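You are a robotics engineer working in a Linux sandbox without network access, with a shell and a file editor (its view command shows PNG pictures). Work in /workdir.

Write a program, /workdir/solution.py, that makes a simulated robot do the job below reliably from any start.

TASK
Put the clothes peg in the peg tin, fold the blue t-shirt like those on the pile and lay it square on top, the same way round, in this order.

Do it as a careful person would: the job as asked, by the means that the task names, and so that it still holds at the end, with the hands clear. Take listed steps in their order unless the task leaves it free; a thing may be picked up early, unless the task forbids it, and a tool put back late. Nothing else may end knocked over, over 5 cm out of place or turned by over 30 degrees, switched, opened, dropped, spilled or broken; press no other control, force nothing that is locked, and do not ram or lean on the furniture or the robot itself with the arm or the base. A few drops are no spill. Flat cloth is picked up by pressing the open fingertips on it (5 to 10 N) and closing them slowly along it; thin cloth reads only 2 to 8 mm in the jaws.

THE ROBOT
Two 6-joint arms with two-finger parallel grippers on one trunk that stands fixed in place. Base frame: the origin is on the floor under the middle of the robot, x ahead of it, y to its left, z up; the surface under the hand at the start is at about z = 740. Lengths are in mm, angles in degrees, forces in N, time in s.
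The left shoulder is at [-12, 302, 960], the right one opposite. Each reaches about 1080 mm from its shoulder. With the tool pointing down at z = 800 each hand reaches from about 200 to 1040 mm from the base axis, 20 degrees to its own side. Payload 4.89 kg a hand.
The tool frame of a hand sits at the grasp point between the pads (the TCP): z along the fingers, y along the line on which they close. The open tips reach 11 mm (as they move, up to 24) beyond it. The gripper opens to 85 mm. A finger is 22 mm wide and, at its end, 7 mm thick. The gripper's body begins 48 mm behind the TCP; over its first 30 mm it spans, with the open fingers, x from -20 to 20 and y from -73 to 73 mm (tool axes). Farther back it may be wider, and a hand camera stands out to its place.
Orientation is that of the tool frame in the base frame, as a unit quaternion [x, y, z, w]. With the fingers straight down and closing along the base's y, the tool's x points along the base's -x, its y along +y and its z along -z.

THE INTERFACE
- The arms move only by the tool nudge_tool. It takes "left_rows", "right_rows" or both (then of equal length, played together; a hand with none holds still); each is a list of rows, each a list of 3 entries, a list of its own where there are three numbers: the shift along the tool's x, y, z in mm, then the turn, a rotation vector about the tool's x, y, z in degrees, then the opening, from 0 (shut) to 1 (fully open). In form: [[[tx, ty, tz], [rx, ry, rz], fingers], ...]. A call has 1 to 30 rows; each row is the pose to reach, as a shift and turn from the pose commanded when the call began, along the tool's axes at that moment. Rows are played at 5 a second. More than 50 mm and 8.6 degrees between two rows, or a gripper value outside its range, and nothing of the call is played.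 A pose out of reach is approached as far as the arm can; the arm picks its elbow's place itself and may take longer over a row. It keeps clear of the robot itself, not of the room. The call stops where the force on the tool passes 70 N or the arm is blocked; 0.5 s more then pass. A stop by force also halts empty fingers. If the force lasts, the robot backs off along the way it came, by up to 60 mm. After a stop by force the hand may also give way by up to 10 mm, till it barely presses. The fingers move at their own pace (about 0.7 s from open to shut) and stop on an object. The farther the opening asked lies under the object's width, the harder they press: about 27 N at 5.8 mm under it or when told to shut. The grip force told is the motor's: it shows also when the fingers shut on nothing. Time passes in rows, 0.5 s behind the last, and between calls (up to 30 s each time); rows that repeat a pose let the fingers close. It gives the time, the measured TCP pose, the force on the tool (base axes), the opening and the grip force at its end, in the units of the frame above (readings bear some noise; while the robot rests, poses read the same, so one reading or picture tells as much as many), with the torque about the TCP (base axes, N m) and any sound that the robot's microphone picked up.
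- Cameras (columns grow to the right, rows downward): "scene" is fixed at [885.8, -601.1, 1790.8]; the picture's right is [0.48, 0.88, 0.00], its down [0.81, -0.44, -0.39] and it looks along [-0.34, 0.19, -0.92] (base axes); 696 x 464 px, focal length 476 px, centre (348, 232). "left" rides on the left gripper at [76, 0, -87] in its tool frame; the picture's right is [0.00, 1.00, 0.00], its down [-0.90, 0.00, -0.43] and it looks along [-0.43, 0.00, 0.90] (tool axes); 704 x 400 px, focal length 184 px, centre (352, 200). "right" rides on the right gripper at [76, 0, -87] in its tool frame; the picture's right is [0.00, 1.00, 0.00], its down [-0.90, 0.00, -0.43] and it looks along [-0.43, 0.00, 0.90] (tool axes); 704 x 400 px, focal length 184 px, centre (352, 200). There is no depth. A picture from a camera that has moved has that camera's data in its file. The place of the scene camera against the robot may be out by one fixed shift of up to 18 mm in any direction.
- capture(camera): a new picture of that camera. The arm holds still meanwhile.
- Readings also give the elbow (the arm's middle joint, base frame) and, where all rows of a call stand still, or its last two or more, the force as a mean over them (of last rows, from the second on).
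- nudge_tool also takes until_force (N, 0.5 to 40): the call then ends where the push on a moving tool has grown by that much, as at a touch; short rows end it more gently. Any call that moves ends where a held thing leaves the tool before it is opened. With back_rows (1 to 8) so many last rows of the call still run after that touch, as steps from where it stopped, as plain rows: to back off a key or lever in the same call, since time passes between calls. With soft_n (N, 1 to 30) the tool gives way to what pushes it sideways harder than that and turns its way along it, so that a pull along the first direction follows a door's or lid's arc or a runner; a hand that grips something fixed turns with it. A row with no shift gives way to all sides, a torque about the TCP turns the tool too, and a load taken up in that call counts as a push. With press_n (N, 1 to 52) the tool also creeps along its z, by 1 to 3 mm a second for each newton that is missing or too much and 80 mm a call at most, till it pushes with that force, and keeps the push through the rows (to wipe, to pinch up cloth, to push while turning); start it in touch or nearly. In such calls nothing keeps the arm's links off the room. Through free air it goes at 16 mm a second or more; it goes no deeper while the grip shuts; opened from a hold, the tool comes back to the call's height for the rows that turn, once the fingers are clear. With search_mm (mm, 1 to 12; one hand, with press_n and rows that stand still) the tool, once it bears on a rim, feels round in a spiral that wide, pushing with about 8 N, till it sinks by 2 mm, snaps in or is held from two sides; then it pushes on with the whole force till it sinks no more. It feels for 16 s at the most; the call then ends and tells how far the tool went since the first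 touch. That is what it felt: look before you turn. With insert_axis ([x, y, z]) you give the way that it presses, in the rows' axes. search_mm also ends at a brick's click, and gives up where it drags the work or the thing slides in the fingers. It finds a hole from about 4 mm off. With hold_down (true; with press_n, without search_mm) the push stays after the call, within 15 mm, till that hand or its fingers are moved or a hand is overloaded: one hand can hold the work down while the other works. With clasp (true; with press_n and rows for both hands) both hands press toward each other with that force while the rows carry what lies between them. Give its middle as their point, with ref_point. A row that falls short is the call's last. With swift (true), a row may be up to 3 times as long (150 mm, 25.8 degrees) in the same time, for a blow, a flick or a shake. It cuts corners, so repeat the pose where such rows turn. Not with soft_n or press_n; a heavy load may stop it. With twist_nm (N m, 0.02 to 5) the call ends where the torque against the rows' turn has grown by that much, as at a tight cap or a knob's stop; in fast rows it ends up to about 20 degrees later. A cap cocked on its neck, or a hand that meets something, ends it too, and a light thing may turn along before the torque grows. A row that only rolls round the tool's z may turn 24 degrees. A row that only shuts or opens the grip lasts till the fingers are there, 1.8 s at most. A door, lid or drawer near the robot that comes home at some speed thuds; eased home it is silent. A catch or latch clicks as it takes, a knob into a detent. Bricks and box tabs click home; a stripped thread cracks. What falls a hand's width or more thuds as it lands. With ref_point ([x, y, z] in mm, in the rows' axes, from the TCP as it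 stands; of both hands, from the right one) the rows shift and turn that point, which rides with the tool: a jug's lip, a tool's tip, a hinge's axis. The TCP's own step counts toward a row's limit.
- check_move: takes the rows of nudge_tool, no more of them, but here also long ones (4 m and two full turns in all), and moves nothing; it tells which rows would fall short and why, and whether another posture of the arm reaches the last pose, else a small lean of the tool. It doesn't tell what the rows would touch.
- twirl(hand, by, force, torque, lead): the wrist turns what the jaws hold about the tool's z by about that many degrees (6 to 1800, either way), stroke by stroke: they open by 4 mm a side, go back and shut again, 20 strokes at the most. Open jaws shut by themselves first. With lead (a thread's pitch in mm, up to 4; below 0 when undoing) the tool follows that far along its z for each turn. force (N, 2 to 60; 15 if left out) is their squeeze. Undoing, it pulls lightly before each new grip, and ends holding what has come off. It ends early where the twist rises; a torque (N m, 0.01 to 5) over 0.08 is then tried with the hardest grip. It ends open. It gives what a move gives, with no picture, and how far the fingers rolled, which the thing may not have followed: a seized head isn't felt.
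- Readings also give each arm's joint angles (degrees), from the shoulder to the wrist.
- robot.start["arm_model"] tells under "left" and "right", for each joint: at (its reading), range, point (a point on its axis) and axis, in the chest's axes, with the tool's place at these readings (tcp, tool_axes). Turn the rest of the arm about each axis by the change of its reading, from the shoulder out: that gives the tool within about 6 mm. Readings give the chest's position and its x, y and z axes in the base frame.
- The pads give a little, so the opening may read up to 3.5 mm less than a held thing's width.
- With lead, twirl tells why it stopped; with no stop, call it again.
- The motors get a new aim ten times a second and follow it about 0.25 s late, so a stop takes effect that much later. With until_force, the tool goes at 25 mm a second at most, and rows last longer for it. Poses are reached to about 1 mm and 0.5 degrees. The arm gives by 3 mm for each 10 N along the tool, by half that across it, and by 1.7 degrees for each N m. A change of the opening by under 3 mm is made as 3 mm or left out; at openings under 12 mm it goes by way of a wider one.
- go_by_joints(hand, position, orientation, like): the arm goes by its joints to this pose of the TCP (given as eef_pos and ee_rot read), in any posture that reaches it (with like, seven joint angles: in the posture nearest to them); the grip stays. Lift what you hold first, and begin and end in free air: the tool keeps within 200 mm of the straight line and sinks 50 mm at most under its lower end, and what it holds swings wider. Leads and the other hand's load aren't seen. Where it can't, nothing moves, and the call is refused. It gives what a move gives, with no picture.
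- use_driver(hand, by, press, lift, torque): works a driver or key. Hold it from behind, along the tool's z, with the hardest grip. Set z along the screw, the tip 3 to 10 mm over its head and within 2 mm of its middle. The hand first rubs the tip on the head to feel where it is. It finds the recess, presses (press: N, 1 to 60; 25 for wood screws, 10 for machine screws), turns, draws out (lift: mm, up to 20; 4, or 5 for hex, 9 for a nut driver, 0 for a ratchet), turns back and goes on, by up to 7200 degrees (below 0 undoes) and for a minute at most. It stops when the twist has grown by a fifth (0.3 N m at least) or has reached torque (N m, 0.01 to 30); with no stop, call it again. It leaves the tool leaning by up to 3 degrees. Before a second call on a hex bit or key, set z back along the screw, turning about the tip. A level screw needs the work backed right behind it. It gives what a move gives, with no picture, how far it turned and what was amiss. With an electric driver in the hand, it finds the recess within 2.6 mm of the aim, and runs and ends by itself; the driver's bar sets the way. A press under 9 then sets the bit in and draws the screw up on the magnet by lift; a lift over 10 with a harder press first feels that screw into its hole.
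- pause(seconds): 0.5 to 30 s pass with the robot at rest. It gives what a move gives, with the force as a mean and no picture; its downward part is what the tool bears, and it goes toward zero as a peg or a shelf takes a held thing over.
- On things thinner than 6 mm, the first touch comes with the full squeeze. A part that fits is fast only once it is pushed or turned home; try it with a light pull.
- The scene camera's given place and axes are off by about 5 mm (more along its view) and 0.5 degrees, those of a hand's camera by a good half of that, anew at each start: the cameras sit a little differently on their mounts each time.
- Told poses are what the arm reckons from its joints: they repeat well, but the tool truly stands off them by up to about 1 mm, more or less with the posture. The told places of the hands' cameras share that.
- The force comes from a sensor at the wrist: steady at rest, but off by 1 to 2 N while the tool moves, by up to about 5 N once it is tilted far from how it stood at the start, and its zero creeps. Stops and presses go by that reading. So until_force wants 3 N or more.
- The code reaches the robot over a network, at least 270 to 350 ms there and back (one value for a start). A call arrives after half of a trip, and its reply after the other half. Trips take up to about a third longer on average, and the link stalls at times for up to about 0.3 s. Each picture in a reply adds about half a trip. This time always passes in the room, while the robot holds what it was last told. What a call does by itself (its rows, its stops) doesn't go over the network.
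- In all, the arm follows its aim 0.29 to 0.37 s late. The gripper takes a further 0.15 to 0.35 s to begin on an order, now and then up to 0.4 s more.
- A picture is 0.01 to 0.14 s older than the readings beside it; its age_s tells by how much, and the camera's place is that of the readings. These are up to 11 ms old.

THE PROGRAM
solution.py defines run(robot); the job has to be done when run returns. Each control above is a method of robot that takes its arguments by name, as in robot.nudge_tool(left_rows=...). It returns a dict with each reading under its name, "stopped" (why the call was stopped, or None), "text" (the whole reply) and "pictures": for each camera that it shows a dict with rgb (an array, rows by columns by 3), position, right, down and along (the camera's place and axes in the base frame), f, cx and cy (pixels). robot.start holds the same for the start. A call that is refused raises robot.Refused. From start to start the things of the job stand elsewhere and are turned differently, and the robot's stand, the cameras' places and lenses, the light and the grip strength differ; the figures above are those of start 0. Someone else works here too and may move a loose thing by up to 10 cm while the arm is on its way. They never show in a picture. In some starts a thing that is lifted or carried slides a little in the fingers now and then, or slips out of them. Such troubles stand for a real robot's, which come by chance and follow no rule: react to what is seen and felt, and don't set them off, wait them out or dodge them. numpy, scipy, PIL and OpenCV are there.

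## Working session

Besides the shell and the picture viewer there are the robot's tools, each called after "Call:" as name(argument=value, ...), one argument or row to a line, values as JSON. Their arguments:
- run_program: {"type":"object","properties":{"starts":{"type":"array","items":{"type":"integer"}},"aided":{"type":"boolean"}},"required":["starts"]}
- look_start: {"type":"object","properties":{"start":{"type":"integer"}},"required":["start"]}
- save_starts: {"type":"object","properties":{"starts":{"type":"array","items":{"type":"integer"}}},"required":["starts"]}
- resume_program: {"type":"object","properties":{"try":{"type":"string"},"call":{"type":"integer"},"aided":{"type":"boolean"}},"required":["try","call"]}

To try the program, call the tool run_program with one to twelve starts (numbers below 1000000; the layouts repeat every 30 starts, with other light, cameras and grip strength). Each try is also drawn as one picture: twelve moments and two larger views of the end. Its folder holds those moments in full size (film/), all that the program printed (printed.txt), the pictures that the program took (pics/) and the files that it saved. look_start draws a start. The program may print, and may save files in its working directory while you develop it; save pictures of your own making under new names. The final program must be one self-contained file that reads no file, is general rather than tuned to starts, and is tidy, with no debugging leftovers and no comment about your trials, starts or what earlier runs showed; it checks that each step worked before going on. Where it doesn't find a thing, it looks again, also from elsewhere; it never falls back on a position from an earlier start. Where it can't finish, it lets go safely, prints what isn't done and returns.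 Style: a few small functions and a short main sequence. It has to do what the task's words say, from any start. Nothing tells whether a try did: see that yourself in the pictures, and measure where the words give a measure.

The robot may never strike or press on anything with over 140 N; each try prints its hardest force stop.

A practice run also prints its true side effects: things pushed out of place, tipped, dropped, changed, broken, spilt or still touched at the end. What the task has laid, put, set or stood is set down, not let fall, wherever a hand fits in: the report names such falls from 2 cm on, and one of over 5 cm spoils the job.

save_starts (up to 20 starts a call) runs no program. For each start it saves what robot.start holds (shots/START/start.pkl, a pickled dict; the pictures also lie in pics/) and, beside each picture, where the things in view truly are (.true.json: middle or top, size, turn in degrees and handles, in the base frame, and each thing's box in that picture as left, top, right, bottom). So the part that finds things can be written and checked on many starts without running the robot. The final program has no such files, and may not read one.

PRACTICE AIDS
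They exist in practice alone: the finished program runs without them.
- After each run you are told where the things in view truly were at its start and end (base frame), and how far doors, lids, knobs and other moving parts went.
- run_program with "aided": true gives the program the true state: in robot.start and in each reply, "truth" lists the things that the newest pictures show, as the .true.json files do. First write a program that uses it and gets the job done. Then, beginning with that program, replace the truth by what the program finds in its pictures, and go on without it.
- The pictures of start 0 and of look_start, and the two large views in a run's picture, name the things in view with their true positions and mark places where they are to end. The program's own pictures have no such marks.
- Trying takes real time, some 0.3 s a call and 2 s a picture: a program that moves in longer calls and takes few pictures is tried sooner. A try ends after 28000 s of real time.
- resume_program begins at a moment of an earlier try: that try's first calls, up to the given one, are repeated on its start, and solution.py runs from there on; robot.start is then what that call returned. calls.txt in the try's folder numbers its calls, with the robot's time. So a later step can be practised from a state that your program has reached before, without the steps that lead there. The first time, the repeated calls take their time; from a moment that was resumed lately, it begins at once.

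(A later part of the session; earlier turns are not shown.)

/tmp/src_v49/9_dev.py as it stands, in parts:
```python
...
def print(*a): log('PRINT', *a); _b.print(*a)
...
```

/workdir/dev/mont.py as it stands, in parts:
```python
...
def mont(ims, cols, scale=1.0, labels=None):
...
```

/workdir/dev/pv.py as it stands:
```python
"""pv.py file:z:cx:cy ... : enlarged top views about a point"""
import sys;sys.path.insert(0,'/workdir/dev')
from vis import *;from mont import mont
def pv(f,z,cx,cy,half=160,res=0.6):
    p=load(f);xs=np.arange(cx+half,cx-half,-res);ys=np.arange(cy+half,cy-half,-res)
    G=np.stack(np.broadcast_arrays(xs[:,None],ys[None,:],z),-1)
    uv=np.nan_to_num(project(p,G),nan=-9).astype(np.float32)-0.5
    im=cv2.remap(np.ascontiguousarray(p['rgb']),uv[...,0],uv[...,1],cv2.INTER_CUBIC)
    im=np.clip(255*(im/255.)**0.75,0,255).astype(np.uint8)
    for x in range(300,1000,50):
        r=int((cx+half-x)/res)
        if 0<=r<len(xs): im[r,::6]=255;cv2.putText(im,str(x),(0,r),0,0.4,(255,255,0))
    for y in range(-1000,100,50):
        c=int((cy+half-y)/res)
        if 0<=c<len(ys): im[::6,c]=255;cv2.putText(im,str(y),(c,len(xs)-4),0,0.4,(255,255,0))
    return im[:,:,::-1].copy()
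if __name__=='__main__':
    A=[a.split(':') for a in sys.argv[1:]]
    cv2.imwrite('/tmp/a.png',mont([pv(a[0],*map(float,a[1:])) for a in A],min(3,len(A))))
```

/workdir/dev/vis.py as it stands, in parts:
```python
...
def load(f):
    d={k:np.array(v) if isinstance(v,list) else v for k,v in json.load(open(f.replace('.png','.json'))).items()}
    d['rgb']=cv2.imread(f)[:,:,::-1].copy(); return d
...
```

Call:
run_program(
  starts=[2026,2027,2028,2029,2030,2031,2032,2033,2034,2035,2036,2037],
)

```text
start 2026: the program ran to its end; ended at 346 s after 106 calls; force stops 0; side effects: none; picture: runs/049_start2026/film.png
truly, at the start (base frame, mm): clothes peg middle [541.0, -74.0, 748.0], turned -98.0 degrees; peg tin middle [698.0, -735.0, 765.0], turned -77.0 degrees; blue t-shirt middle [559.0, -393.0, 774.0], its own corners (two of the hem, then the upper outer ends) [[551.0, -437.0, 741.0], [531.0, -386.0, 742.0], [548.0, -277.0, 741.0], [616.0, -433.0, 741.0]], the middle of its top edge [559.0, -364.0, 796.0], 18% lying open; folded t-shirt middle [489.0, -809.0, 771.0], turned -91.0 degrees; folded t-shirt middle [491.0, -809.0, 750.0], turned -92.0 degrees
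truly, at the end (base frame, mm): clothes peg middle [700.0, -733.0, 752.0], turned 179.0 degrees; peg tin middle [698.0, -735.0, 765.0], turned -77.0 degrees; blue t-shirt middle [496.0, -794.0, 795.0], its own corners (two of the hem, then the upper outer ends) [[575.0, -719.0, 783.0], [562.0, -824.0, 785.0], [546.0, -750.0, 806.0], [533.0, -807.0, 790.0]], the middle of its top edge [622.0, -783.0, 775.0], 30% lying open; folded t-shirt middle [499.0, -801.0, 771.0], turned -89.0 degrees; folded t-shirt middle [504.0, -798.0, 750.0], turned -89.0 degrees; coffee jug middle [827.0, 200.0, 975.0], turned 0.0 degrees; tablet dish middle [690.0, 395.0, 910.0], turned 180.0 degrees
truly, parts that move: radio tuning knob turns from 0 (shut) to 270 (open) degrees: 0 at the start, 0 to 0 on the way, 0 at the end; radio volume knob turns from 0 (shut) to 270 (open) degrees: 0 at the start, 0 to 0 on the way, 0 at the end
Done.

start 2027: the program ran to its end; ended at 332 s after 112 calls; force stops 0; side effects: none; picture: runs/049_start2027/film.png
truly, at the start (base frame, mm): clothes peg middle [530.0, -88.0, 748.0], turned -103.0 degrees; peg tin middle [708.0, -759.0, 765.0], turned -86.0 degrees; blue t-shirt middle [559.0, -393.0, 774.0], its own corners (two of the hem, then the upper outer ends) [[551.0, -437.0, 741.0], [531.0, -386.0, 742.0], [548.0, -277.0, 741.0], [616.0, -433.0, 741.0]], the middle of its top edge [559.0, -364.0, 796.0], 18% lying open; coffee jug middle [827.0, 200.0, 975.0], turned 0.0 degrees; radio tuning knob middle [949.0, 141.0, 956.0], turned to 0.0 degrees (shut 0.0, open 270.0)
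truly, at the end (base frame, mm): clothes peg middle [705.0, -760.0, 752.0], turned 180.0 degrees; peg tin middle [708.0, -759.0, 765.0], turned -86.0 degrees; blue t-shirt middle [494.0, -823.0, 795.0], its own corners (two of the hem, then the upper outer ends) [[576.0, -764.0, 786.0], [571.0, -860.0, 788.0], [552.0, -776.0, 798.0], [534.0, -855.0, 793.0]], the middle of its top edge [614.0, -816.0, 783.0], 27% lying open; folded t-shirt middle [505.0, -828.0, 771.0], turned -88.0 degrees; folded t-shirt middle [512.0, -820.0, 750.0], turned -88.0 degrees; coffee jug middle [827.0, 200.0, 975.0], turned 0.0 degrees; tablet dish middle [690.0, 395.0, 910.0], turned 180.0 degrees
truly, parts that move: radio tuning knob turns from 0 (shut) to 270 (open) degrees: 0 at the start, 0 to 0 on the way, 0 at the end; radio volume knob turns from 0 (shut) to 270 (open) degrees: 0 at the start, 0 to 0 on the way, 0 at the end
Setback: stopped in row 16 (right hand): the held thing left the tool; the commanded pose is now the measured one
Done.

start 2028: the program ran to its end; ended at 481 s after 147 calls; force stops 0; side effects: none; picture: runs/049_start2028/film.png
truly, at the start (base frame, mm): clothes peg middle [522.0, -123.0, 748.0], turned -88.0 degrees; peg tin middle [722.0, -735.0, 765.0], turned -85.0 degrees; blue t-shirt middle [559.0, -393.0, 774.0], its own corners (two of the hem, then the upper outer ends) [[551.0, -437.0, 741.0], [531.0, -386.0, 742.0], [548.0, -277.0, 741.0], [616.0, -433.0, 741.0]], the middle of its top edge [559.0, -364.0, 796.0], 18% lying open; folded t-shirt middle [502.0, -776.0, 771.0], turned -92.0 degrees; folded t-shirt middle [504.0, -778.0, 750.0], turned -93.0 degrees
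truly, at the end (base frame, mm): clothes peg middle [722.0, -737.0, 752.0], turned -2.0 degrees; peg tin middle [722.0, -735.0, 765.0], turned -85.0 degrees; blue t-shirt middle [508.0, -768.0, 797.0], its own corners (two of the hem, then the upper outer ends) [[589.0, -733.0, 786.0], [582.0, -806.0, 783.0], [589.0, -725.0, 796.0], [530.0, -803.0, 800.0]], the middle of its top edge [627.0, -770.0, 777.0], 27% lying open; folded t-shirt middle [506.0, -774.0, 771.0], turned -93.0 degrees; folded t-shirt middle [511.0, -775.0, 750.0], turned -92.0 degrees; coffee jug middle [827.0, 200.0, 975.0], turned 0.0 degrees; tablet dish middle [690.0, 395.0, 910.0], turned 180.0 degrees
truly, parts that move: radio tuning knob turns from 0 (shut) to 270 (open) degrees: 0 at the start, 0 to 0 on the way, 0 at the end; radio volume knob turns from 0 (shut) to 270 (open) degrees: 0 at the start, 0 to 0 on the way, 0 at the end
Done.

start 2029: the program ran to its end; ended at 388 s after 131 calls; force stops 0; side effects: none; picture: runs/049_start2029/film.png
truly, at the start (base frame, mm): clothes peg middle [510.0, -99.0, 748.0], turned -62.0 degrees; peg tin middle [716.0, -811.0, 765.0], turned -64.0 degrees; blue t-shirt middle [558.0, -393.0, 774.0], its own corners (two of the hem, then the upper outer ends) [[551.0, -437.0, 741.0], [531.0, -386.0, 742.0], [548.0, -278.0, 741.0], [616.0, -433.0, 741.0]], the middle of its top edge [559.0, -364.0, 796.0], 18% lying open; folded t-shirt middle [487.0, -817.0, 771.0], turned -91.0 degrees; folded t-shirt middle [489.0, -817.0, 750.0], turned -92.0 degrees; coffee jug middle [827.0, 200.0, 975.0], turned 0.0 degrees
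truly, at the end (base frame, mm): clothes peg middle [718.0, -817.0, 752.0], turned 0.0 degrees; peg tin middle [716.0, -812.0, 765.0], turned -64.0 degrees; blue t-shirt middle [494.0, -822.0, 797.0], its own corners (two of the hem, then the upper outer ends) [[575.0, -790.0, 783.0], [553.0, -872.0, 787.0], [567.0, -787.0, 805.0], [525.0, -859.0, 804.0]], the middle of its top edge [618.0, -818.0, 770.0], 28% lying open; folded t-shirt middle [493.0, -814.0, 771.0], turned -92.0 degrees; folded t-shirt middle [495.0, -817.0, 750.0], turned -92.0 degrees; coffee jug middle [827.0, 200.0, 975.0], turned 0.0 degrees; tablet dish middle [690.0, 395.0, 910.0], turned 180.0 degrees
truly, parts that move: radio tuning knob turns from 0 (shut) to 270 (open) degrees: 0 at the start, 0 to 0 on the way, 0 at the end; radio volume knob turns from 0 (shut) to 270 (open) degrees: 0 at the start, 0 to 0 on the way, 0 at the end
Setback: the peg was missed
Setback: the right hand caught no cloth
Done.

start 2030: the program ran to its end; ended at 346 s after 106 calls; force stops 0; side effects: none; picture: runs/049_start2030/film.png
truly, at the start (base frame, mm): clothes peg middle [540.0, -130.0, 748.0], turned -87.0 degrees; peg tin middle [723.0, -793.0, 765.0], turned -107.0 degrees; blue t-shirt middle [559.0, -393.0, 774.0], its own corners (two of the hem, then the upper outer ends) [[551.0, -437.0, 741.0], [531.0, -386.0, 742.0], [548.0, -277.0, 741.0], [616.0, -433.0, 741.0]], the middle of its top edge [559.0, -364.0, 796.0], 18% lying open; folded t-shirt middle [503.0, -809.0, 771.0], turned -89.0 degrees; coffee jug middle [827.0, 200.0, 975.0], turned 0.0 degrees; folded t-shirt middle [506.0, -808.0, 750.0], turned -90.0 degrees
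truly, at the end (base frame, mm): clothes peg middle [721.0, -793.0, 752.0], turned -1.0 degrees; peg tin middle [723.0, -793.0, 765.0], turned -107.0 degrees; blue t-shirt middle [517.0, -809.0, 796.0], its own corners (two of the hem, then the upper outer ends) [[602.0, -764.0, 791.0], [601.0, -856.0, 783.0], [563.0, -756.0, 805.0], [564.0, -840.0, 799.0]], the middle of its top edge [639.0, -799.0, 782.0], 27% lying open; folded t-shirt middle [521.0, -798.0, 771.0], turned -84.0 degrees; folded t-shirt middle [526.0, -781.0, 750.0], turned -81.0 degrees; coffee jug middle [827.0, 200.0, 975.0], turned 0.0 degrees; tablet dish middle [690.0, 395.0, 910.0], turned 180.0 degrees
truly, parts that move: radio tuning knob turns from 0 (shut) to 270 (open) degrees: 0 at the start, 0 to 0 on the way, 0 at the end; radio volume knob turns from 0 (shut) to 270 (open) degrees: 0 at the start, 0 to 0 on the way, 0 at the end
Done.

start 2031: the program ran to its end; ended at 494 s after 148 calls; force stops 0; side effects: none; picture: runs/049_start2031/film.png
truly, at the start (base frame, mm): clothes peg middle [523.0, -80.0, 748.0], turned -68.0 degrees; peg tin middle [703.0, -722.0, 765.0], turned -110.0 degrees; blue t-shirt middle [559.0, -393.0, 774.0], its own corners (two of the hem, then the upper outer ends) [[551.0, -437.0, 741.0], [531.0, -386.0, 742.0], [548.0, -277.0, 741.0], [616.0, -433.0, 741.0]], the middle of its top edge [559.0, -364.0, 796.0], 18% lying open; folded t-shirt middle [485.0, -794.0, 771.0], turned -90.0 degrees; folded t-shirt middle [487.0, -794.0, 750.0], turned -91.0 degrees; coffee jug middle [827.0, 200.0, 975.0], turned 0.0 degrees
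truly, at the end (base frame, mm): clothes peg middle [705.0, -716.0, 752.0], turned -1.0 degrees; peg tin middle [703.0, -719.0, 765.0], turned -110.0 degrees; blue t-shirt middle [467.0, -779.0, 797.0], its own corners (two of the hem, then the upper outer ends) [[562.0, -711.0, 783.0], [562.0, -820.0, 788.0], [505.0, -726.0, 807.0], [489.0, -810.0, 791.0]], the middle of its top edge [572.0, -774.0, 784.0], 25% lying open; folded t-shirt middle [482.0, -788.0, 771.0], turned -91.0 degrees; folded t-shirt middle [486.0, -786.0, 750.0], turned -90.0 degrees; coffee jug middle [827.0, 200.0, 975.0], turned 0.0 degrees; tablet dish middle [690.0, 395.0, 910.0], turned 180.0 degrees
truly, parts that move: radio tuning knob turns from 0 (shut) to 270 (open) degrees: 0 at the start, 0 to 0 on the way, 0 at the end; radio volume knob turns from 0 (shut) to 270 (open) degrees: 0 at the start, 0 to 0 on the way, 0 at the end
Setback: the first side is not folded straight
Done.

start 2032: the program ran to its end; ended at 301 s after 97 calls; force stops 0; side effects: none; picture: runs/049_start2032/film.png
truly, at the start (base frame, mm): clothes peg middle [548.0, -106.0, 748.0], turned -117.0 degrees; peg tin middle [721.0, -720.0, 765.0], turned -84.0 degrees; blue t-shirt middle [561.0, -371.0, 772.0], its own corners (two of the hem, then the upper outer ends) [[482.0, -375.0, 741.0], [554.0, -367.0, 741.0], [610.0, -469.0, 741.0], [506.0, -294.0, 741.0]], the middle of its top edge [645.0, -394.0, 745.0], 20% lying open; folded t-shirt middle [510.0, -828.0, 771.0], turned -91.0 degrees; coffee jug middle [827.0, 200.0, 975.0], turned 0.0 degrees; folded t-shirt middle [512.0, -829.0, 750.0], turned -92.0 degrees
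truly, at the end (base frame, mm): clothes peg middle [721.0, -718.0, 752.0], turned 179.0 degrees; peg tin middle [721.0, -720.0, 765.0], turned -84.0 degrees; blue t-shirt middle [495.0, -820.0, 796.0], its own corners (two of the hem, then the upper outer ends) [[580.0, -716.0, 781.0], [582.0, -870.0, 786.0], [549.0, -765.0, 800.0], [514.0, -831.0, 795.0]], the middle of its top edge [607.0, -834.0, 783.0], 28% lying open; folded t-shirt middle [509.0, -825.0, 771.0], turned -89.0 degrees; folded t-shirt middle [515.0, -816.0, 750.0], turned -88.0 degrees; coffee jug middle [827.0, 200.0, 975.0], turned 0.0 degrees; tablet dish middle [690.0, 395.0, 910.0], turned 180.0 degrees
truly, parts that move: radio tuning knob turns from 0 (shut) to 270 (open) degrees: 0 at the start, 0 to 0 on the way, 0 at the end; radio volume knob turns from 0 (shut) to 270 (open) degrees: 0 at the start, 0 to 0 on the way, 0 at the end
Done.

start 2033: the program ran to its end; ended at 381 s after 124 calls; force stops 0; side effects: none; picture: runs/049_start2033/film.png
truly, at the start (base frame, mm): clothes peg middle [548.0, -120.0, 748.0], turned -127.0 degrees; peg tin middle [719.0, -764.0, 765.0], turned -91.0 degrees; blue t-shirt middle [561.0, -371.0, 772.0], its own corners (two of the hem, then the upper outer ends) [[482.0, -375.0, 741.0], [554.0, -367.0, 741.0], [610.0, -469.0, 741.0], [506.0, -294.0, 741.0]], the middle of its top edge [645.0, -394.0, 745.0], 20% lying open; folded t-shirt middle [498.0, -809.0, 771.0], turned -83.0 degrees; folded t-shirt middle [502.0, -804.0, 750.0], turned -84.0 degrees
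truly, at the end (base frame, mm): clothes peg middle [720.0, -762.0, 752.0], turned 178.0 degrees; peg tin middle [719.0, -764.0, 765.0], turned -91.0 degrees; blue t-shirt middle [489.0, -800.0, 797.0], its own corners (two of the hem, then the upper outer ends) [[564.0, -724.0, 785.0], [580.0, -818.0, 783.0], [532.0, -733.0, 812.0], [513.0, -833.0, 797.0]], the middle of its top edge [609.0, -789.0, 783.0], 26% lying open; folded t-shirt middle [503.0, -802.0, 771.0], turned -78.0 degrees; folded t-shirt middle [507.0, -790.0, 750.0], turned -79.0 degrees; coffee jug middle [827.0, 200.0, 975.0], turned 0.0 degrees; tablet dish middle [690.0, 395.0, 910.0], turned 180.0 degrees
truly, parts that move: radio tuning knob turns from 0 (shut) to 270 (open) degrees: 0 at the start, 0 to 0 on the way, 0 at the end; radio volume knob turns from 0 (shut) to 270 (open) degrees: 0 at the start, 0 to 0 on the way, 0 at the end
Setback: stopped in row 5 (right hand): the held thing left the tool; the commanded pose is now the measured one
Done.

start 2034: the program ran to its end; ended at 329 s after 108 calls; force stops 0; side effects: none; picture: runs/049_start2034/film.png
truly, at the start (base frame, mm): clothes peg middle [551.0, -130.0, 748.0], turned -88.0 degrees; peg tin middle [718.0, -768.0, 765.0], turned -68.0 degrees; blue t-shirt middle [555.0, -389.0, 772.0], its own corners (two of the hem, then the upper outer ends) [[634.0, -385.0, 741.0], [562.0, -393.0, 741.0], [506.0, -291.0, 741.0], [610.0, -466.0, 741.0]], the middle of its top edge [471.0, -366.0, 745.0], 21% lying open; coffee jug middle [827.0, 200.0, 975.0], turned 0.0 degrees; folded t-shirt middle [504.0, -826.0, 771.0], turned -88.0 degrees; folded t-shirt middle [508.0, -824.0, 750.0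], turned -89.0 degrees; radio tuning knob middle [949.0, 141.0, 956.0], turned to 0.0 degrees (shut 0.0, open 270.0)
truly, at the end (base frame, mm): clothes peg middle [719.0, -768.0, 752.0], turned -2.0 degrees; peg tin middle [718.0, -768.0, 765.0], turned -68.0 degrees; blue t-shirt middle [500.0, -822.0, 795.0], its own corners (two of the hem, then the upper outer ends) [[588.0, -762.0, 787.0], [586.0, -841.0, 785.0], [550.0, -761.0, 810.0], [541.0, -860.0, 795.0]], the middle of its top edge [610.0, -802.0, 783.0], 26% lying open; folded t-shirt middle [507.0, -823.0, 771.0], turned -86.0 degrees; folded t-shirt middle [512.0, -819.0, 750.0], turned -86.0 degrees; coffee jug middle [827.0, 200.0, 975.0], turned 0.0 degrees; tablet dish middle [690.0, 395.0, 910.0], turned 180.0 degrees
truly, parts that move: radio tuning knob turns from 0 (shut) to 270 (open) degrees: 0 at the start, 0 to 0 on the way, 0 at the end; radio volume knob turns from 0 (shut) to 270 (open) degrees: 0 at the start, 0 to 0 on the way, 0 at the end
Done.

start 2035: the program ran to its end; ended at 788 s after 234 calls; force stops 0; side effects: none; picture: runs/049_start2035/film.png
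truly, at the start (base frame, mm): clothes peg middle [514.0, -84.0, 748.0], turned -69.0 degrees; peg tin middle [704.0, -773.0, 765.0], turned -74.0 degrees; blue t-shirt middle [555.0, -389.0, 772.0], its own corners (two of the hem, then the upper outer ends) [[634.0, -385.0, 741.0], [562.0, -393.0, 741.0], [506.0, -291.0, 741.0], [610.0, -466.0, 741.0]], the middle of its top edge [470.0, -366.0, 745.0], 21% lying open; coffee jug middle [827.0, 200.0, 975.0], turned 0.0 degrees; folded t-shirt middle [490.0, -832.0, 771.0], turned -92.0 degrees; folded t-shirt middle [492.0, -834.0, 750.0], turned -93.0 degrees; radio tuning knob middle [949.0, 141.0, 956.0], turned to 0.0 degrees (shut 0.0, open 270.0)
truly, at the end (base frame, mm): clothes peg middle [704.0, -776.0, 752.0], turned -2.0 degrees; peg tin middle [704.0, -773.0, 765.0], turned -74.0 degrees; blue t-shirt middle [488.0, -840.0, 796.0], its own corners (two of the hem, then the upper outer ends) [[569.0, -777.0, 789.0], [574.0, -889.0, 784.0], [531.0, -805.0, 805.0], [523.0, -858.0, 799.0]], the middle of its top edge [603.0, -825.0, 785.0], 28% lying open; folded t-shirt middle [490.0, -833.0, 771.0], turned -91.0 degrees; folded t-shirt middle [497.0, -830.0, 750.0], turned -91.0 degrees; coffee jug middle [827.0, 200.0, 975.0], turned 0.0 degrees; tablet dish middle [690.0, 395.0, 910.0], turned 180.0 degrees
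truly, parts that move: radio tuning knob turns from 0 (shut) to 270 (open) degrees: 0 at the start, 0 to 0 on the way, 0 at the end; radio volume knob turns from 0 (shut) to 270 (open) degrees: 0 at the start, 0 to 0 on the way, 0 at the end
Setback: the collar does not lie in the middle on top
Done.

start 2036: the program ran to its end; ended at 1563 s after 470 calls; force stops 0; side effects: none; picture: runs/049_start2036/film.png
truly, at the start (base frame, mm): clothes peg middle [511.0, -65.0, 748.0], turned -62.0 degrees; peg tin middle [717.0, -727.0, 765.0], turned -89.0 degrees; blue t-shirt middle [555.0, -389.0, 772.0], its own corners (two of the hem, then the upper outer ends) [[634.0, -385.0, 741.0], [562.0, -393.0, 741.0], [506.0, -291.0, 741.0], [610.0, -466.0, 741.0]], the middle of its top edge [470.0, -366.0, 745.0], 21% lying open; folded t-shirt middle [496.0, -813.0, 771.0], turned -91.0 degrees
truly, at the end (base frame, mm): clothes peg middle [717.0, -725.0, 752.0], turned 1.0 degrees; peg tin middle [717.0, -727.0, 765.0], turned -89.0 degrees; blue t-shirt middle [473.0, -803.0, 798.0], its own corners (two of the hem, then the upper outer ends) [[572.0, -776.0, 788.0], [557.0, -862.0, 786.0], [520.0, -775.0, 803.0], [477.0, -831.0, 792.0]], the middle of its top edge [587.0, -818.0, 783.0], 26% lying open; folded t-shirt middle [493.0, -806.0, 771.0], turned -100.0 degrees; folded t-shirt middle [497.0, -815.0, 750.0], turned -101.0 degrees; coffee jug middle [827.0, 200.0, 975.0], turned 0.0 degrees; tablet dish middle [690.0, 395.0, 910.0], turned 180.0 degrees
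truly, parts that move: radio tuning knob turns from 0 (shut) to 270 (open) degrees: 0 at the start, 0 to 0 on the way, 0 at the end; radio volume knob turns from 0 (shut) to 270 (open) degrees: 0 at the start, 0 to 0 on the way, 0 at the end
Setback: the shirt is not flush with the pile
Setback: the first side is not folded straight
Setback: the shirt does not lie square
Done.

start 2037: the program ran to its end; ended at 348 s after 107 calls; force stops 0; side effects: none; picture: runs/049_start2037/film.png
truly, at the start (base frame, mm): clothes peg middle [553.0, -152.0, 748.0], turned -122.0 degrees; peg tin middle [713.0, -760.0, 765.0], turned -102.0 degrees; blue t-shirt middle [561.0, -371.0, 772.0], its own corners (two of the hem, then the upper outer ends) [[482.0, -375.0, 741.0], [554.0, -367.0, 741.0], [610.0, -469.0, 741.0], [506.0, -294.0, 741.0]], the middle of its top edge [645.0, -394.0, 745.0], 20% lying open; folded t-shirt middle [489.0, -782.0, 771.0], turned -90.0 degrees; folded t-shirt middle [491.0, -782.0, 750.0], turned -91.0 degrees; coffee jug middle [827.0, 200.0, 975.0], turned 0.0 degrees
truly, at the end (base frame, mm): clothes peg middle [716.0, -760.0, 752.0], turned -179.0 degrees; peg tin middle [713.0, -760.0, 765.0], turned -102.0 degrees; blue t-shirt middle [486.0, -772.0, 795.0], its own corners (two of the hem, then the upper outer ends) [[562.0, -698.0, 786.0], [588.0, -827.0, 783.0], [528.0, -726.0, 806.0], [516.0, -804.0, 789.0]], the middle of its top edge [600.0, -754.0, 783.0], 27% lying open; folded t-shirt middle [500.0, -768.0, 771.0], turned -86.0 degrees; folded t-shirt middle [504.0, -752.0, 750.0], turned -83.0 degrees; coffee jug middle [827.0, 200.0, 975.0], turned 0.0 degrees; tablet dish middle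 [690.0, 395.0, 910.0], turned 180.0 degrees
truly, parts that move: radio tuning knob turns from 0 (shut) to 270 (open) degrees: 0 at the start, 0 to 0 on the way, 0 at the end; radio volume knob turns from 0 (shut) to 270 (open) degrees: 0 at the start, 0 to 0 on the way, 0 at the end
Done.
```

```bash
cd /workdir && python dev/t_fin.py 049 2>&1 | tail -40; python dev/lastview.py 049; cat dev/lastview.py; cat dev/t_fin.py
```

```text
049_start2026 L/R [[14, -5], [6, -3], [-5, -4]] askew 5 far 9 near -3 print -20 28 packet 212
049_start2027 L/R [[-3, -4], [-1, -11], [-7, -13]] askew -0 far 4 near 5 print -5 19 packet 217
049_start2028 L/R [[-4, -1], [-5, -4], [-8, -11]] askew -1 far 6 near -1 print -15 26 packet 212
049_start2029 L/R [[-13, 10], [-14, 5], [-19, 2]] askew -1 far 10 near -5 print -21 30 packet 218
049_start2030 L/R [[-8, 4], [-9, 1], [-13, -5]] askew -0 far 2 near -1 print -20 20 packet 211
049_start2031 L/R [[3, -13], [0, -14], [-3, -19]] askew -0 far -15 near 4 print -0 10 packet 211
049_start2032 L/R [[7, 1], [3, -4], [-5, -15]] askew -1 far -6 near 6 print -14 17 packet 211
049_start2033 L/R [[-12, -1], [-10, -8], [-7, -20]] askew -4 far -2 near 4 print -15 11 packet 209
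049_start2034 L/R [[-2, -5], [-5, -5], [-13, -8]] askew 1 far -4 near -3 print -8 20 packet 207
049_start2035 L/R [[-9, 12], [-11, 9], [-17, 3]] askew 0 far 4 near -7 print -25 31 packet 202
049_start2036 L/R [[-6, -1], [-11, -4], [-13, -9]] askew -0 far -14 near 11 print -17 13 packet 220
049_start2037 L/R [[-4, 0], [-6, -2], [-11, -7]] askew 1 far -6 near 4 print -12 16 packet 214
[-3.100e+00 -3.000e-01 -5.200e+00 -3.500e+00 -1.010e+01 -8.700e+00
 -1.000e-01 -9.000e-01  1.100e+00 -1.430e+01  2.000e+01  2.119e+02] [7.6 6.6 6.  6.2 4.8 7.  2.  7.9 5.  6.8 7.  4.8]
"""lastview.py RUN..: last hand picture, rectified, and the scene at the end"""
import sys,glob;sys.path.insert(0,'/workdir/dev')
from pv import *
ims=[];names=[]
for r in sys.argv[1:]:
  for d in sorted(glob.glob(f'/workdir/runs/{r}_start*')):
    f=sorted(glob.glob(d+'/pics/*_right.png'))[-1];p=load(f)
    ims.append(cv2.resize(pv(f,798,*p['position'][:2],165,0.75),(400,400)));names.append(d[14:])
cv2.imwrite('/tmp/a.png',mont(ims,4,1,names))
import sys,glob,re;sys.path.insert(0,'/workdir/dev')
import vis
exec(''.join(open(f).read() for f in sorted(glob.glob('/workdir/src/[1-4]_*.py'))))
R=[]
for r in sys.argv[1:]:
  for d in sorted(glob.glob(f'/workdir/runs/{r}_start*')):
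    if 'Done.' not in open(d+'/printed.txt').read(): continue
    fs=sorted(glob.glob(d+'/pics/*_right.png'));m,u=find_pile(vis.load(fs[-4]));p=vis.load(fs[-3])
    mask=find_shirt(p,TABLE+56);ax=np.array([left_of(u),u]);s=(GRID[mask]-m)@ax.T
    rows=[np.percentile(s[abs(s[:,1]-r)<12,0],(100,0))*(1,-1)-94.5 for r in (75,0,-70)]
    down,top,_,edges=outline(mask,-u);f=find_pile(p,810)
    pk=find_shirt(vis.load(fs[-7]),TABLE+16);dn,tp,size,_=outline(pk,along(-90))
    o=[*np.ravel(rows),wrap(heading(-down)-heading(u)),s[:,1].max()-114,-s[:,1].min()-114,*(ax@(f[0]-m)),size];R.append(o)
    print(d[14:],'L/R',np.round(rows).astype(int).tolist(),'askew %.0f far %.0f near %.0f print %.0f %.0f packet %.0f'%tuple(o[6:]))
print(np.mean(R,0).round(1),np.std(R,0).round(1))
```

View /tmp/a.png

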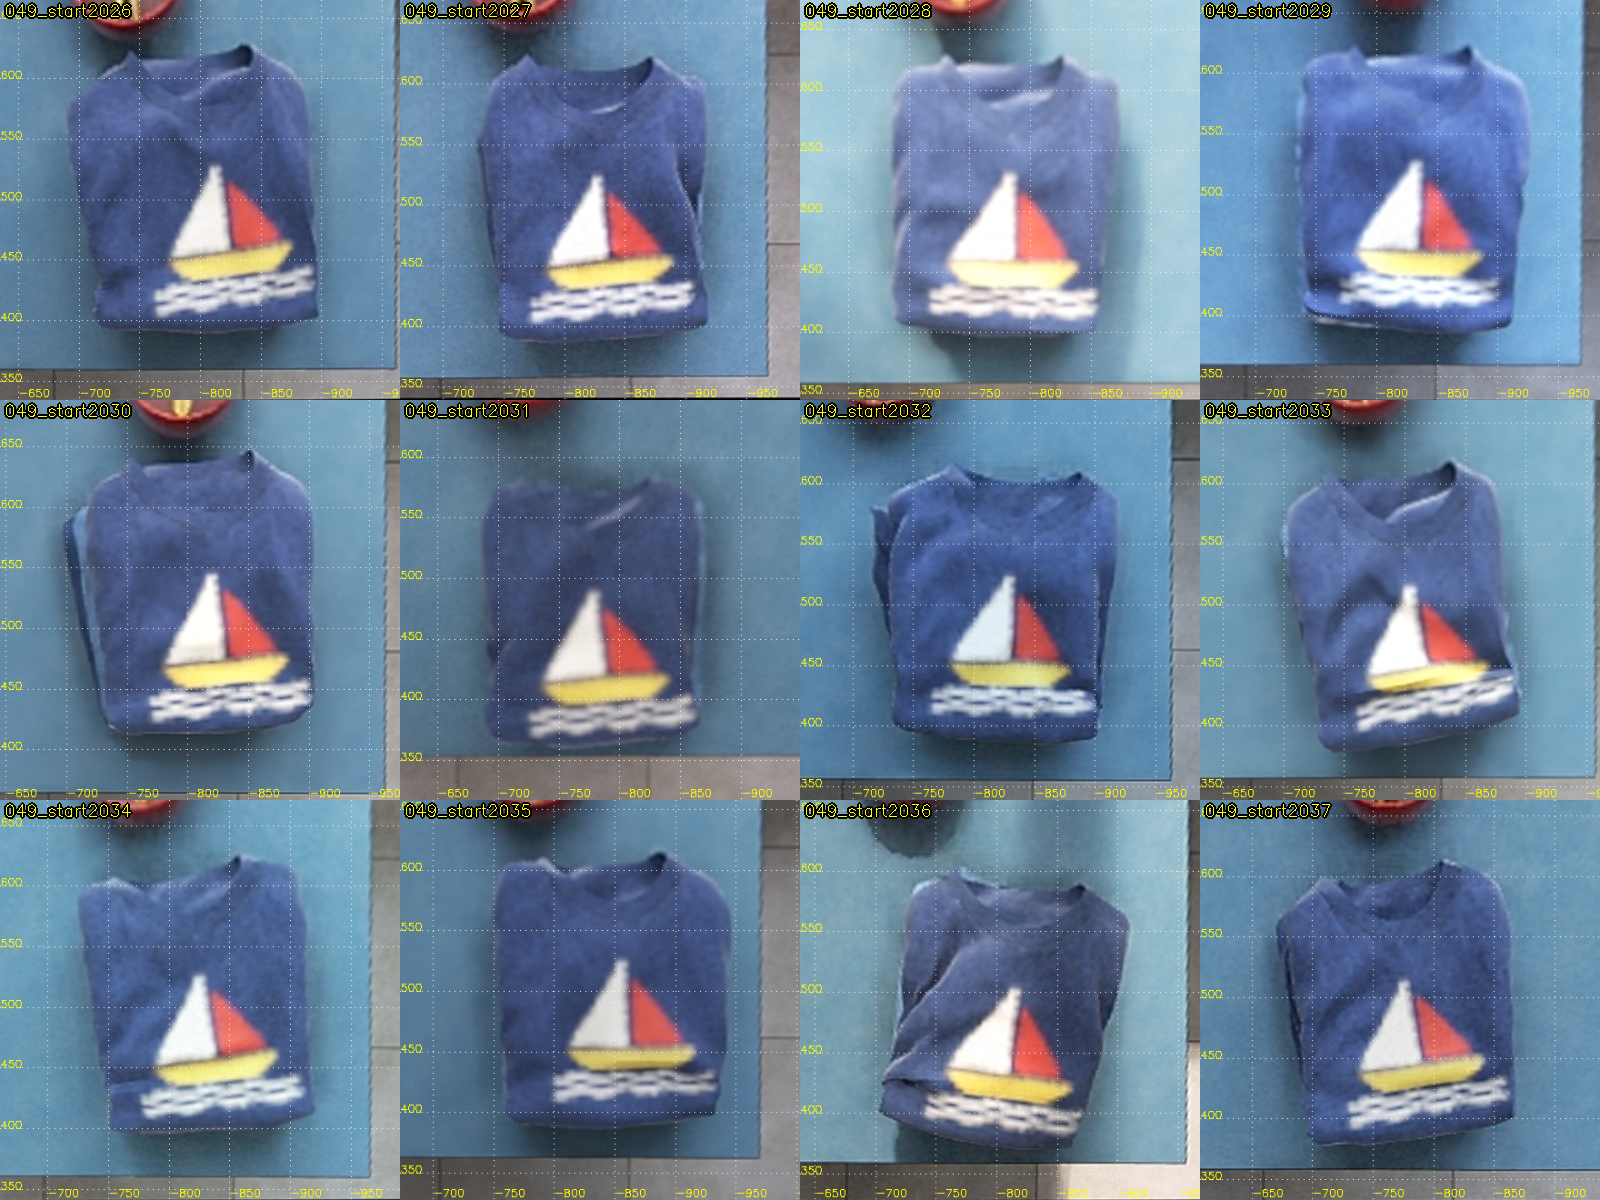

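```bash
cd /workdir && ls runs/049_start2036 runs/049_start2036/film; for s in 2027 2033; do echo == $s; grep -n -i -B2 -A2 "left the tool" runs/049_start$s/calls.txt | cut -c1-260; done; head -30 runs/049_start2033/calls.txt | cut -c1-200
```

```text
runs/049_start2036:
calls.txt
film
film.png
pics
printed.txt
solution.py

runs/049_start2036/film:
00_0s.png
01_42s.png
02_100s.png
03_164s.png
04_240s.png
05_341s.png
06_541s.png
07_748s.png
08_933s.png
09_1094s.png
10_1356s.png
11_1563s.png
== 2027
== 2033
1 3.4 s nudge_tool
2 3.8 s capture
3 8.3 s nudge_tool
4 8.7 s capture
5 13.3 s nudge_tool
6 13.6 s capture
7 14.2 s capture
8 17.2 s nudge_tool
9 17.6 s capture
10 19.2 s nudge_tool
11 23.1 s nudge_tool
12 24.9 s nudge_tool
13 30.5 s nudge_tool
14 32.8 s nudge_tool
15 34.6 s nudge_tool
16 37.0 s nudge_tool
17 40.4 s nudge_tool
18 40.8 s capture
19 45.6 s nudge_tool
20 46.0 s capture
21 50.5 s nudge_tool
22 50.8 s capture
23 51.5 s capture
24 56.0 s nudge_tool
25 56.4 s capture
26 57.8 s nudge_tool
27 58.2 s capture
28 60.0 s nudge_tool
29 63.8 s nudge_tool
30 66.3 s nudge_tool
```

View /workdir/runs/049_start2036/film.png

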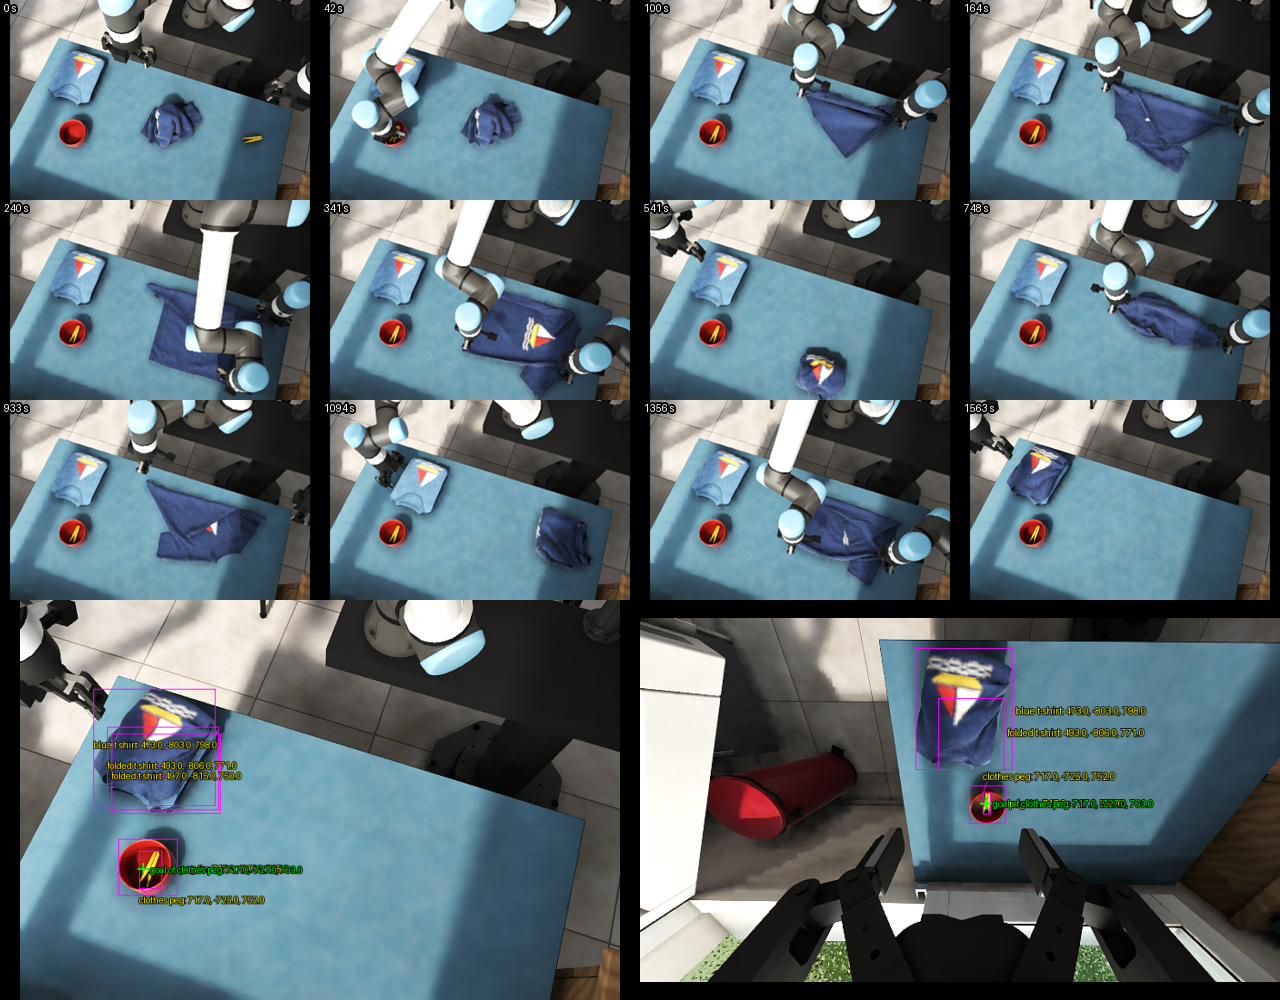

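```bash
cd /workdir && cat > /tmp/z.py <<'EOF'
import sys,glob;sys.path.insert(0,'/workdir/dev')
from pv import *
ims=[];names=[]
for s in (2028,2029,2030,2031,2032,2033,2034,2035,2036,2037):
    d=f'/workdir/runs/049_start{s}'
    f=sorted(glob.glob(d+'/film/*.png'))[-1]
    im=cv2.imread(f);h,w=im.shape[:2]
    c=im[int(h*0.14):int(h*0.62),int(w*0.08):int(w*0.40)]
    ims.append(cv2.resize(c,(360,360),interpolation=cv2.INTER_CUBIC));names.append(str(s))
print(im.shape)
cv2.imwrite('/tmp/b.png',mont(ims,5,1,names))
EOF
python /tmp/z.py; ls runs/049_start2027/pics | head -30; ls runs/049_start2033/pics | head -30
```

```text
(400, 640, 3)
000_left.json
000_left.png
000_right.json
000_right.png
000_scene.json
000_scene.png
002_right.json
002_right.png
005_right.json
005_right.png
007_right.json
007_right.png
008_right.json
008_right.png
011_right.json
011_right.png
022_right.json
022_right.png
024_right.json
024_right.png
027_right.json
027_right.png
028_right.json
028_right.png
030_right.json
030_right.png
039_right.json
039_right.png
047_right.json
047_right.png
000_left.json
000_left.png
000_right.json
000_right.png
000_scene.json
000_scene.png
002_right.json
002_right.png
005_right.json
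005_right.png
007_right.json
007_right.png
009_right.json
009_right.png
011_right.json
011_right.png
024_right.json
024_right.png
027_right.json
027_right.png
029_right.json
029_right.png
031_right.json
031_right.png
034_right.json
034_right.png
036_right.json
036_right.png
044_right.json
044_right.png
```

View /tmp/b.png

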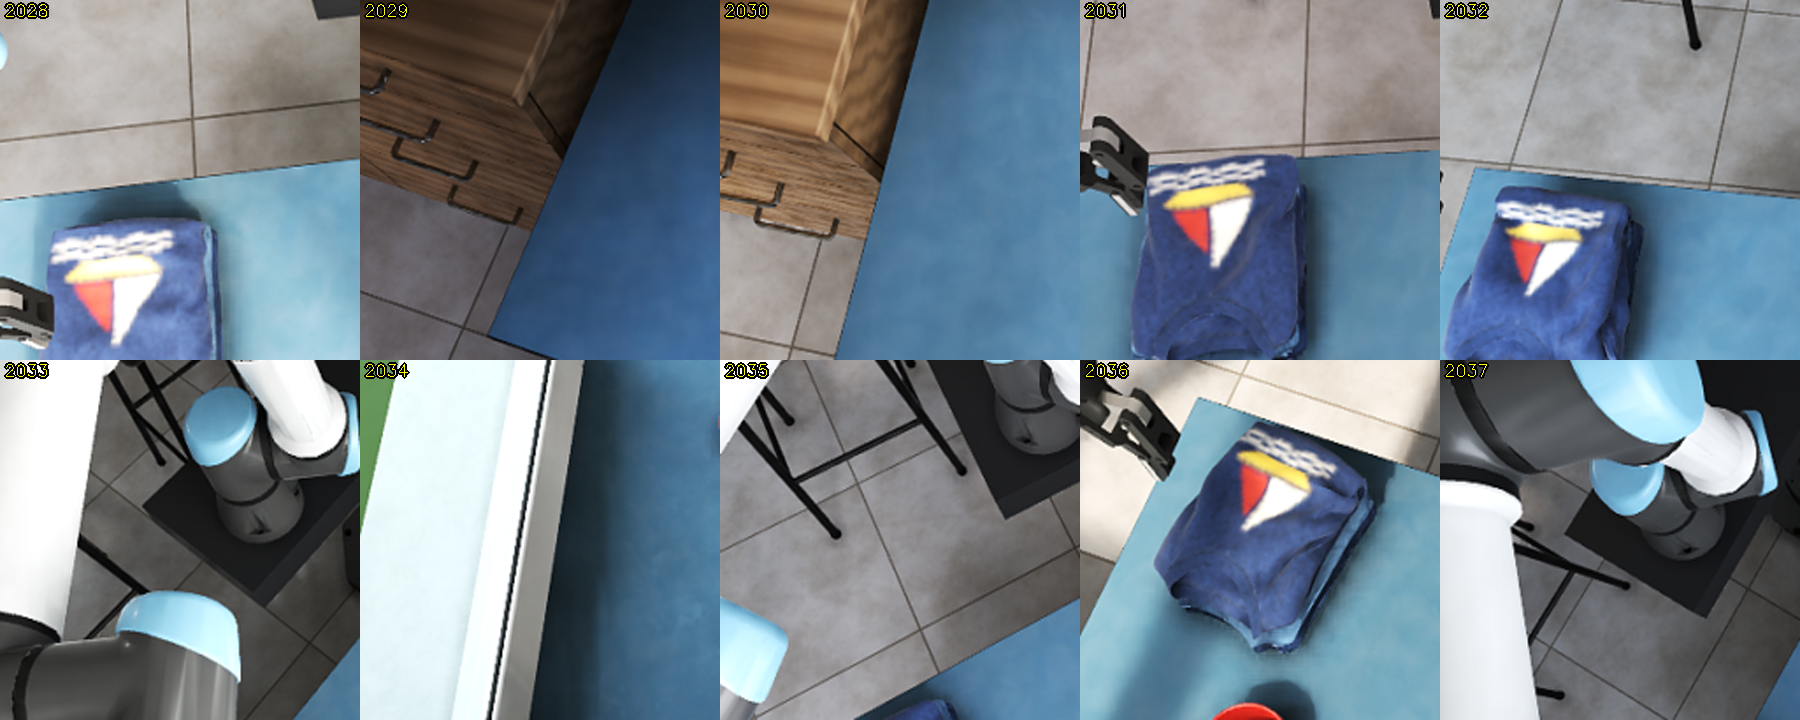

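```bash
cd /workdir && cat > /tmp/z.py <<'EOF'
import sys,glob,json;sys.path.insert(0,'/workdir/dev')
from pv import *
ims=[];names=[]
for s in range(2026,2038):
    d=f'/workdir/runs/049_start{s}'
    p=load(d+'/pics/000_scene.png')
    f=sorted(glob.glob(d+'/film/*.png'))[-1]
    im=cv2.imread(f);h,w=im.shape[:2]
    H,W=p['rgb'].shape[:2]
    r=np.array([500,-805,790])-np.array(p['position'])
    k=p['f']/(r@np.array(p['along']))
    sc=h/H
    u=w/2+sc*k*(r@np.array(p['right']));v=h/2+sc*k*(r@np.array(p['down']))
    n=int(sc*k*380)
    c=cv2.getRectSubPix(im,(n,n),(float(u),float(v)))
    ims.append(cv2.resize(c,(400,400),interpolation=cv2.INTER_CUBIC));names.append(str(s))
cv2.imwrite('/tmp/b.png',mont(ims,4,1,names))
EOF
python /tmp/z.py
```

```text
(no output)
```

View /tmp/b.png

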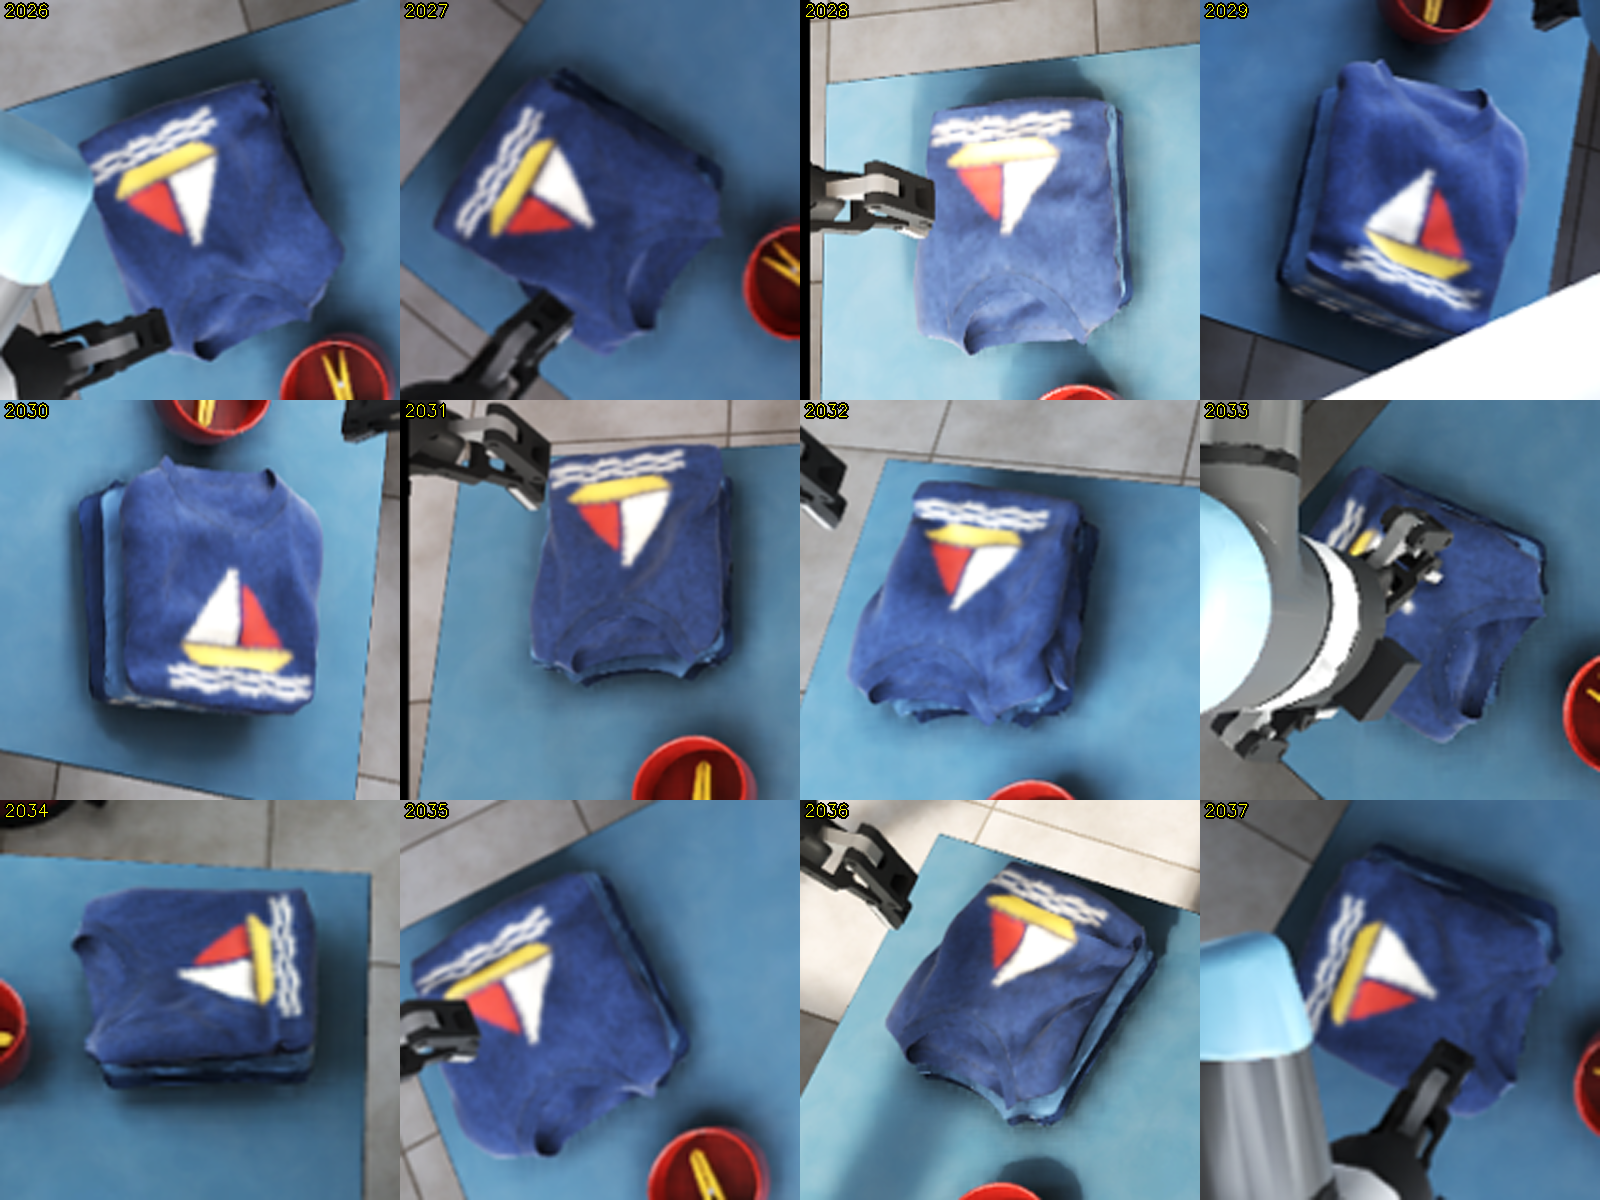

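```bash
cd /workdir && cat > /tmp/z2.py <<'EOF'
import sys,glob;sys.path.insert(0,'/workdir/dev')
from pv import *
ims=[];names=[]
for s in sys.argv[1:]:
    d=f'/workdir/runs/049_start{s}'
    fs=sorted(glob.glob(d+'/pics/*_right.png'))
    for k,z in ((-5,775),(-4,775),(-3,775),(-2,775),(-1,775)):
        f=fs[k];p=load(f)
        c=np.array(p['position'][:2])+((40,0) if k in(-5,-4,-2) else (0,0))
        ims.append(cv2.resize(pv(f,z,*c,165,0.75),(380,380)));names.append(s+' '+f[-13:-10])
cv2.imwrite('/tmp/b.png',mont(ims,5,1,names))
EOF
python /tmp/z2.py 2030 2037 2033 2036; cat dev/pv.py | head -40
```

```text
"""pv.py file:z:cx:cy ... : enlarged top views about a point"""
import sys;sys.path.insert(0,'/workdir/dev')
from vis import *;from mont import mont
def pv(f,z,cx,cy,half=160,res=0.6):
    p=load(f);xs=np.arange(cx+half,cx-half,-res);ys=np.arange(cy+half,cy-half,-res)
    G=np.stack(np.broadcast_arrays(xs[:,None],ys[None,:],z),-1)
    uv=np.nan_to_num(project(p,G),nan=-9).astype(np.float32)-0.5
    im=cv2.remap(np.ascontiguousarray(p['rgb']),uv[...,0],uv[...,1],cv2.INTER_CUBIC)
    im=np.clip(255*(im/255.)**0.75,0,255).astype(np.uint8)
    for x in range(300,1000,50):
        r=int((cx+half-x)/res)
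        if 0<=r<len(xs): im[r,::6]=255;cv2.putText(im,str(x),(0,r),0,0.4,(255,255,0))
    for y in range(-1000,100,50):
        c=int((cy+half-y)/res)
        if 0<=c<len(ys): im[::6,c]=255;cv2.putText(im,str(y),(c,len(xs)-4),0,0.4,(255,255,0))
    return im[:,:,::-1].copy()
if __name__=='__main__':
    A=[a.split(':') for a in sys.argv[1:]]
    cv2.imwrite('/tmp/a.png',mont([pv(a[0],*map(float,a[1:])) for a in A],min(3,len(A))))
```

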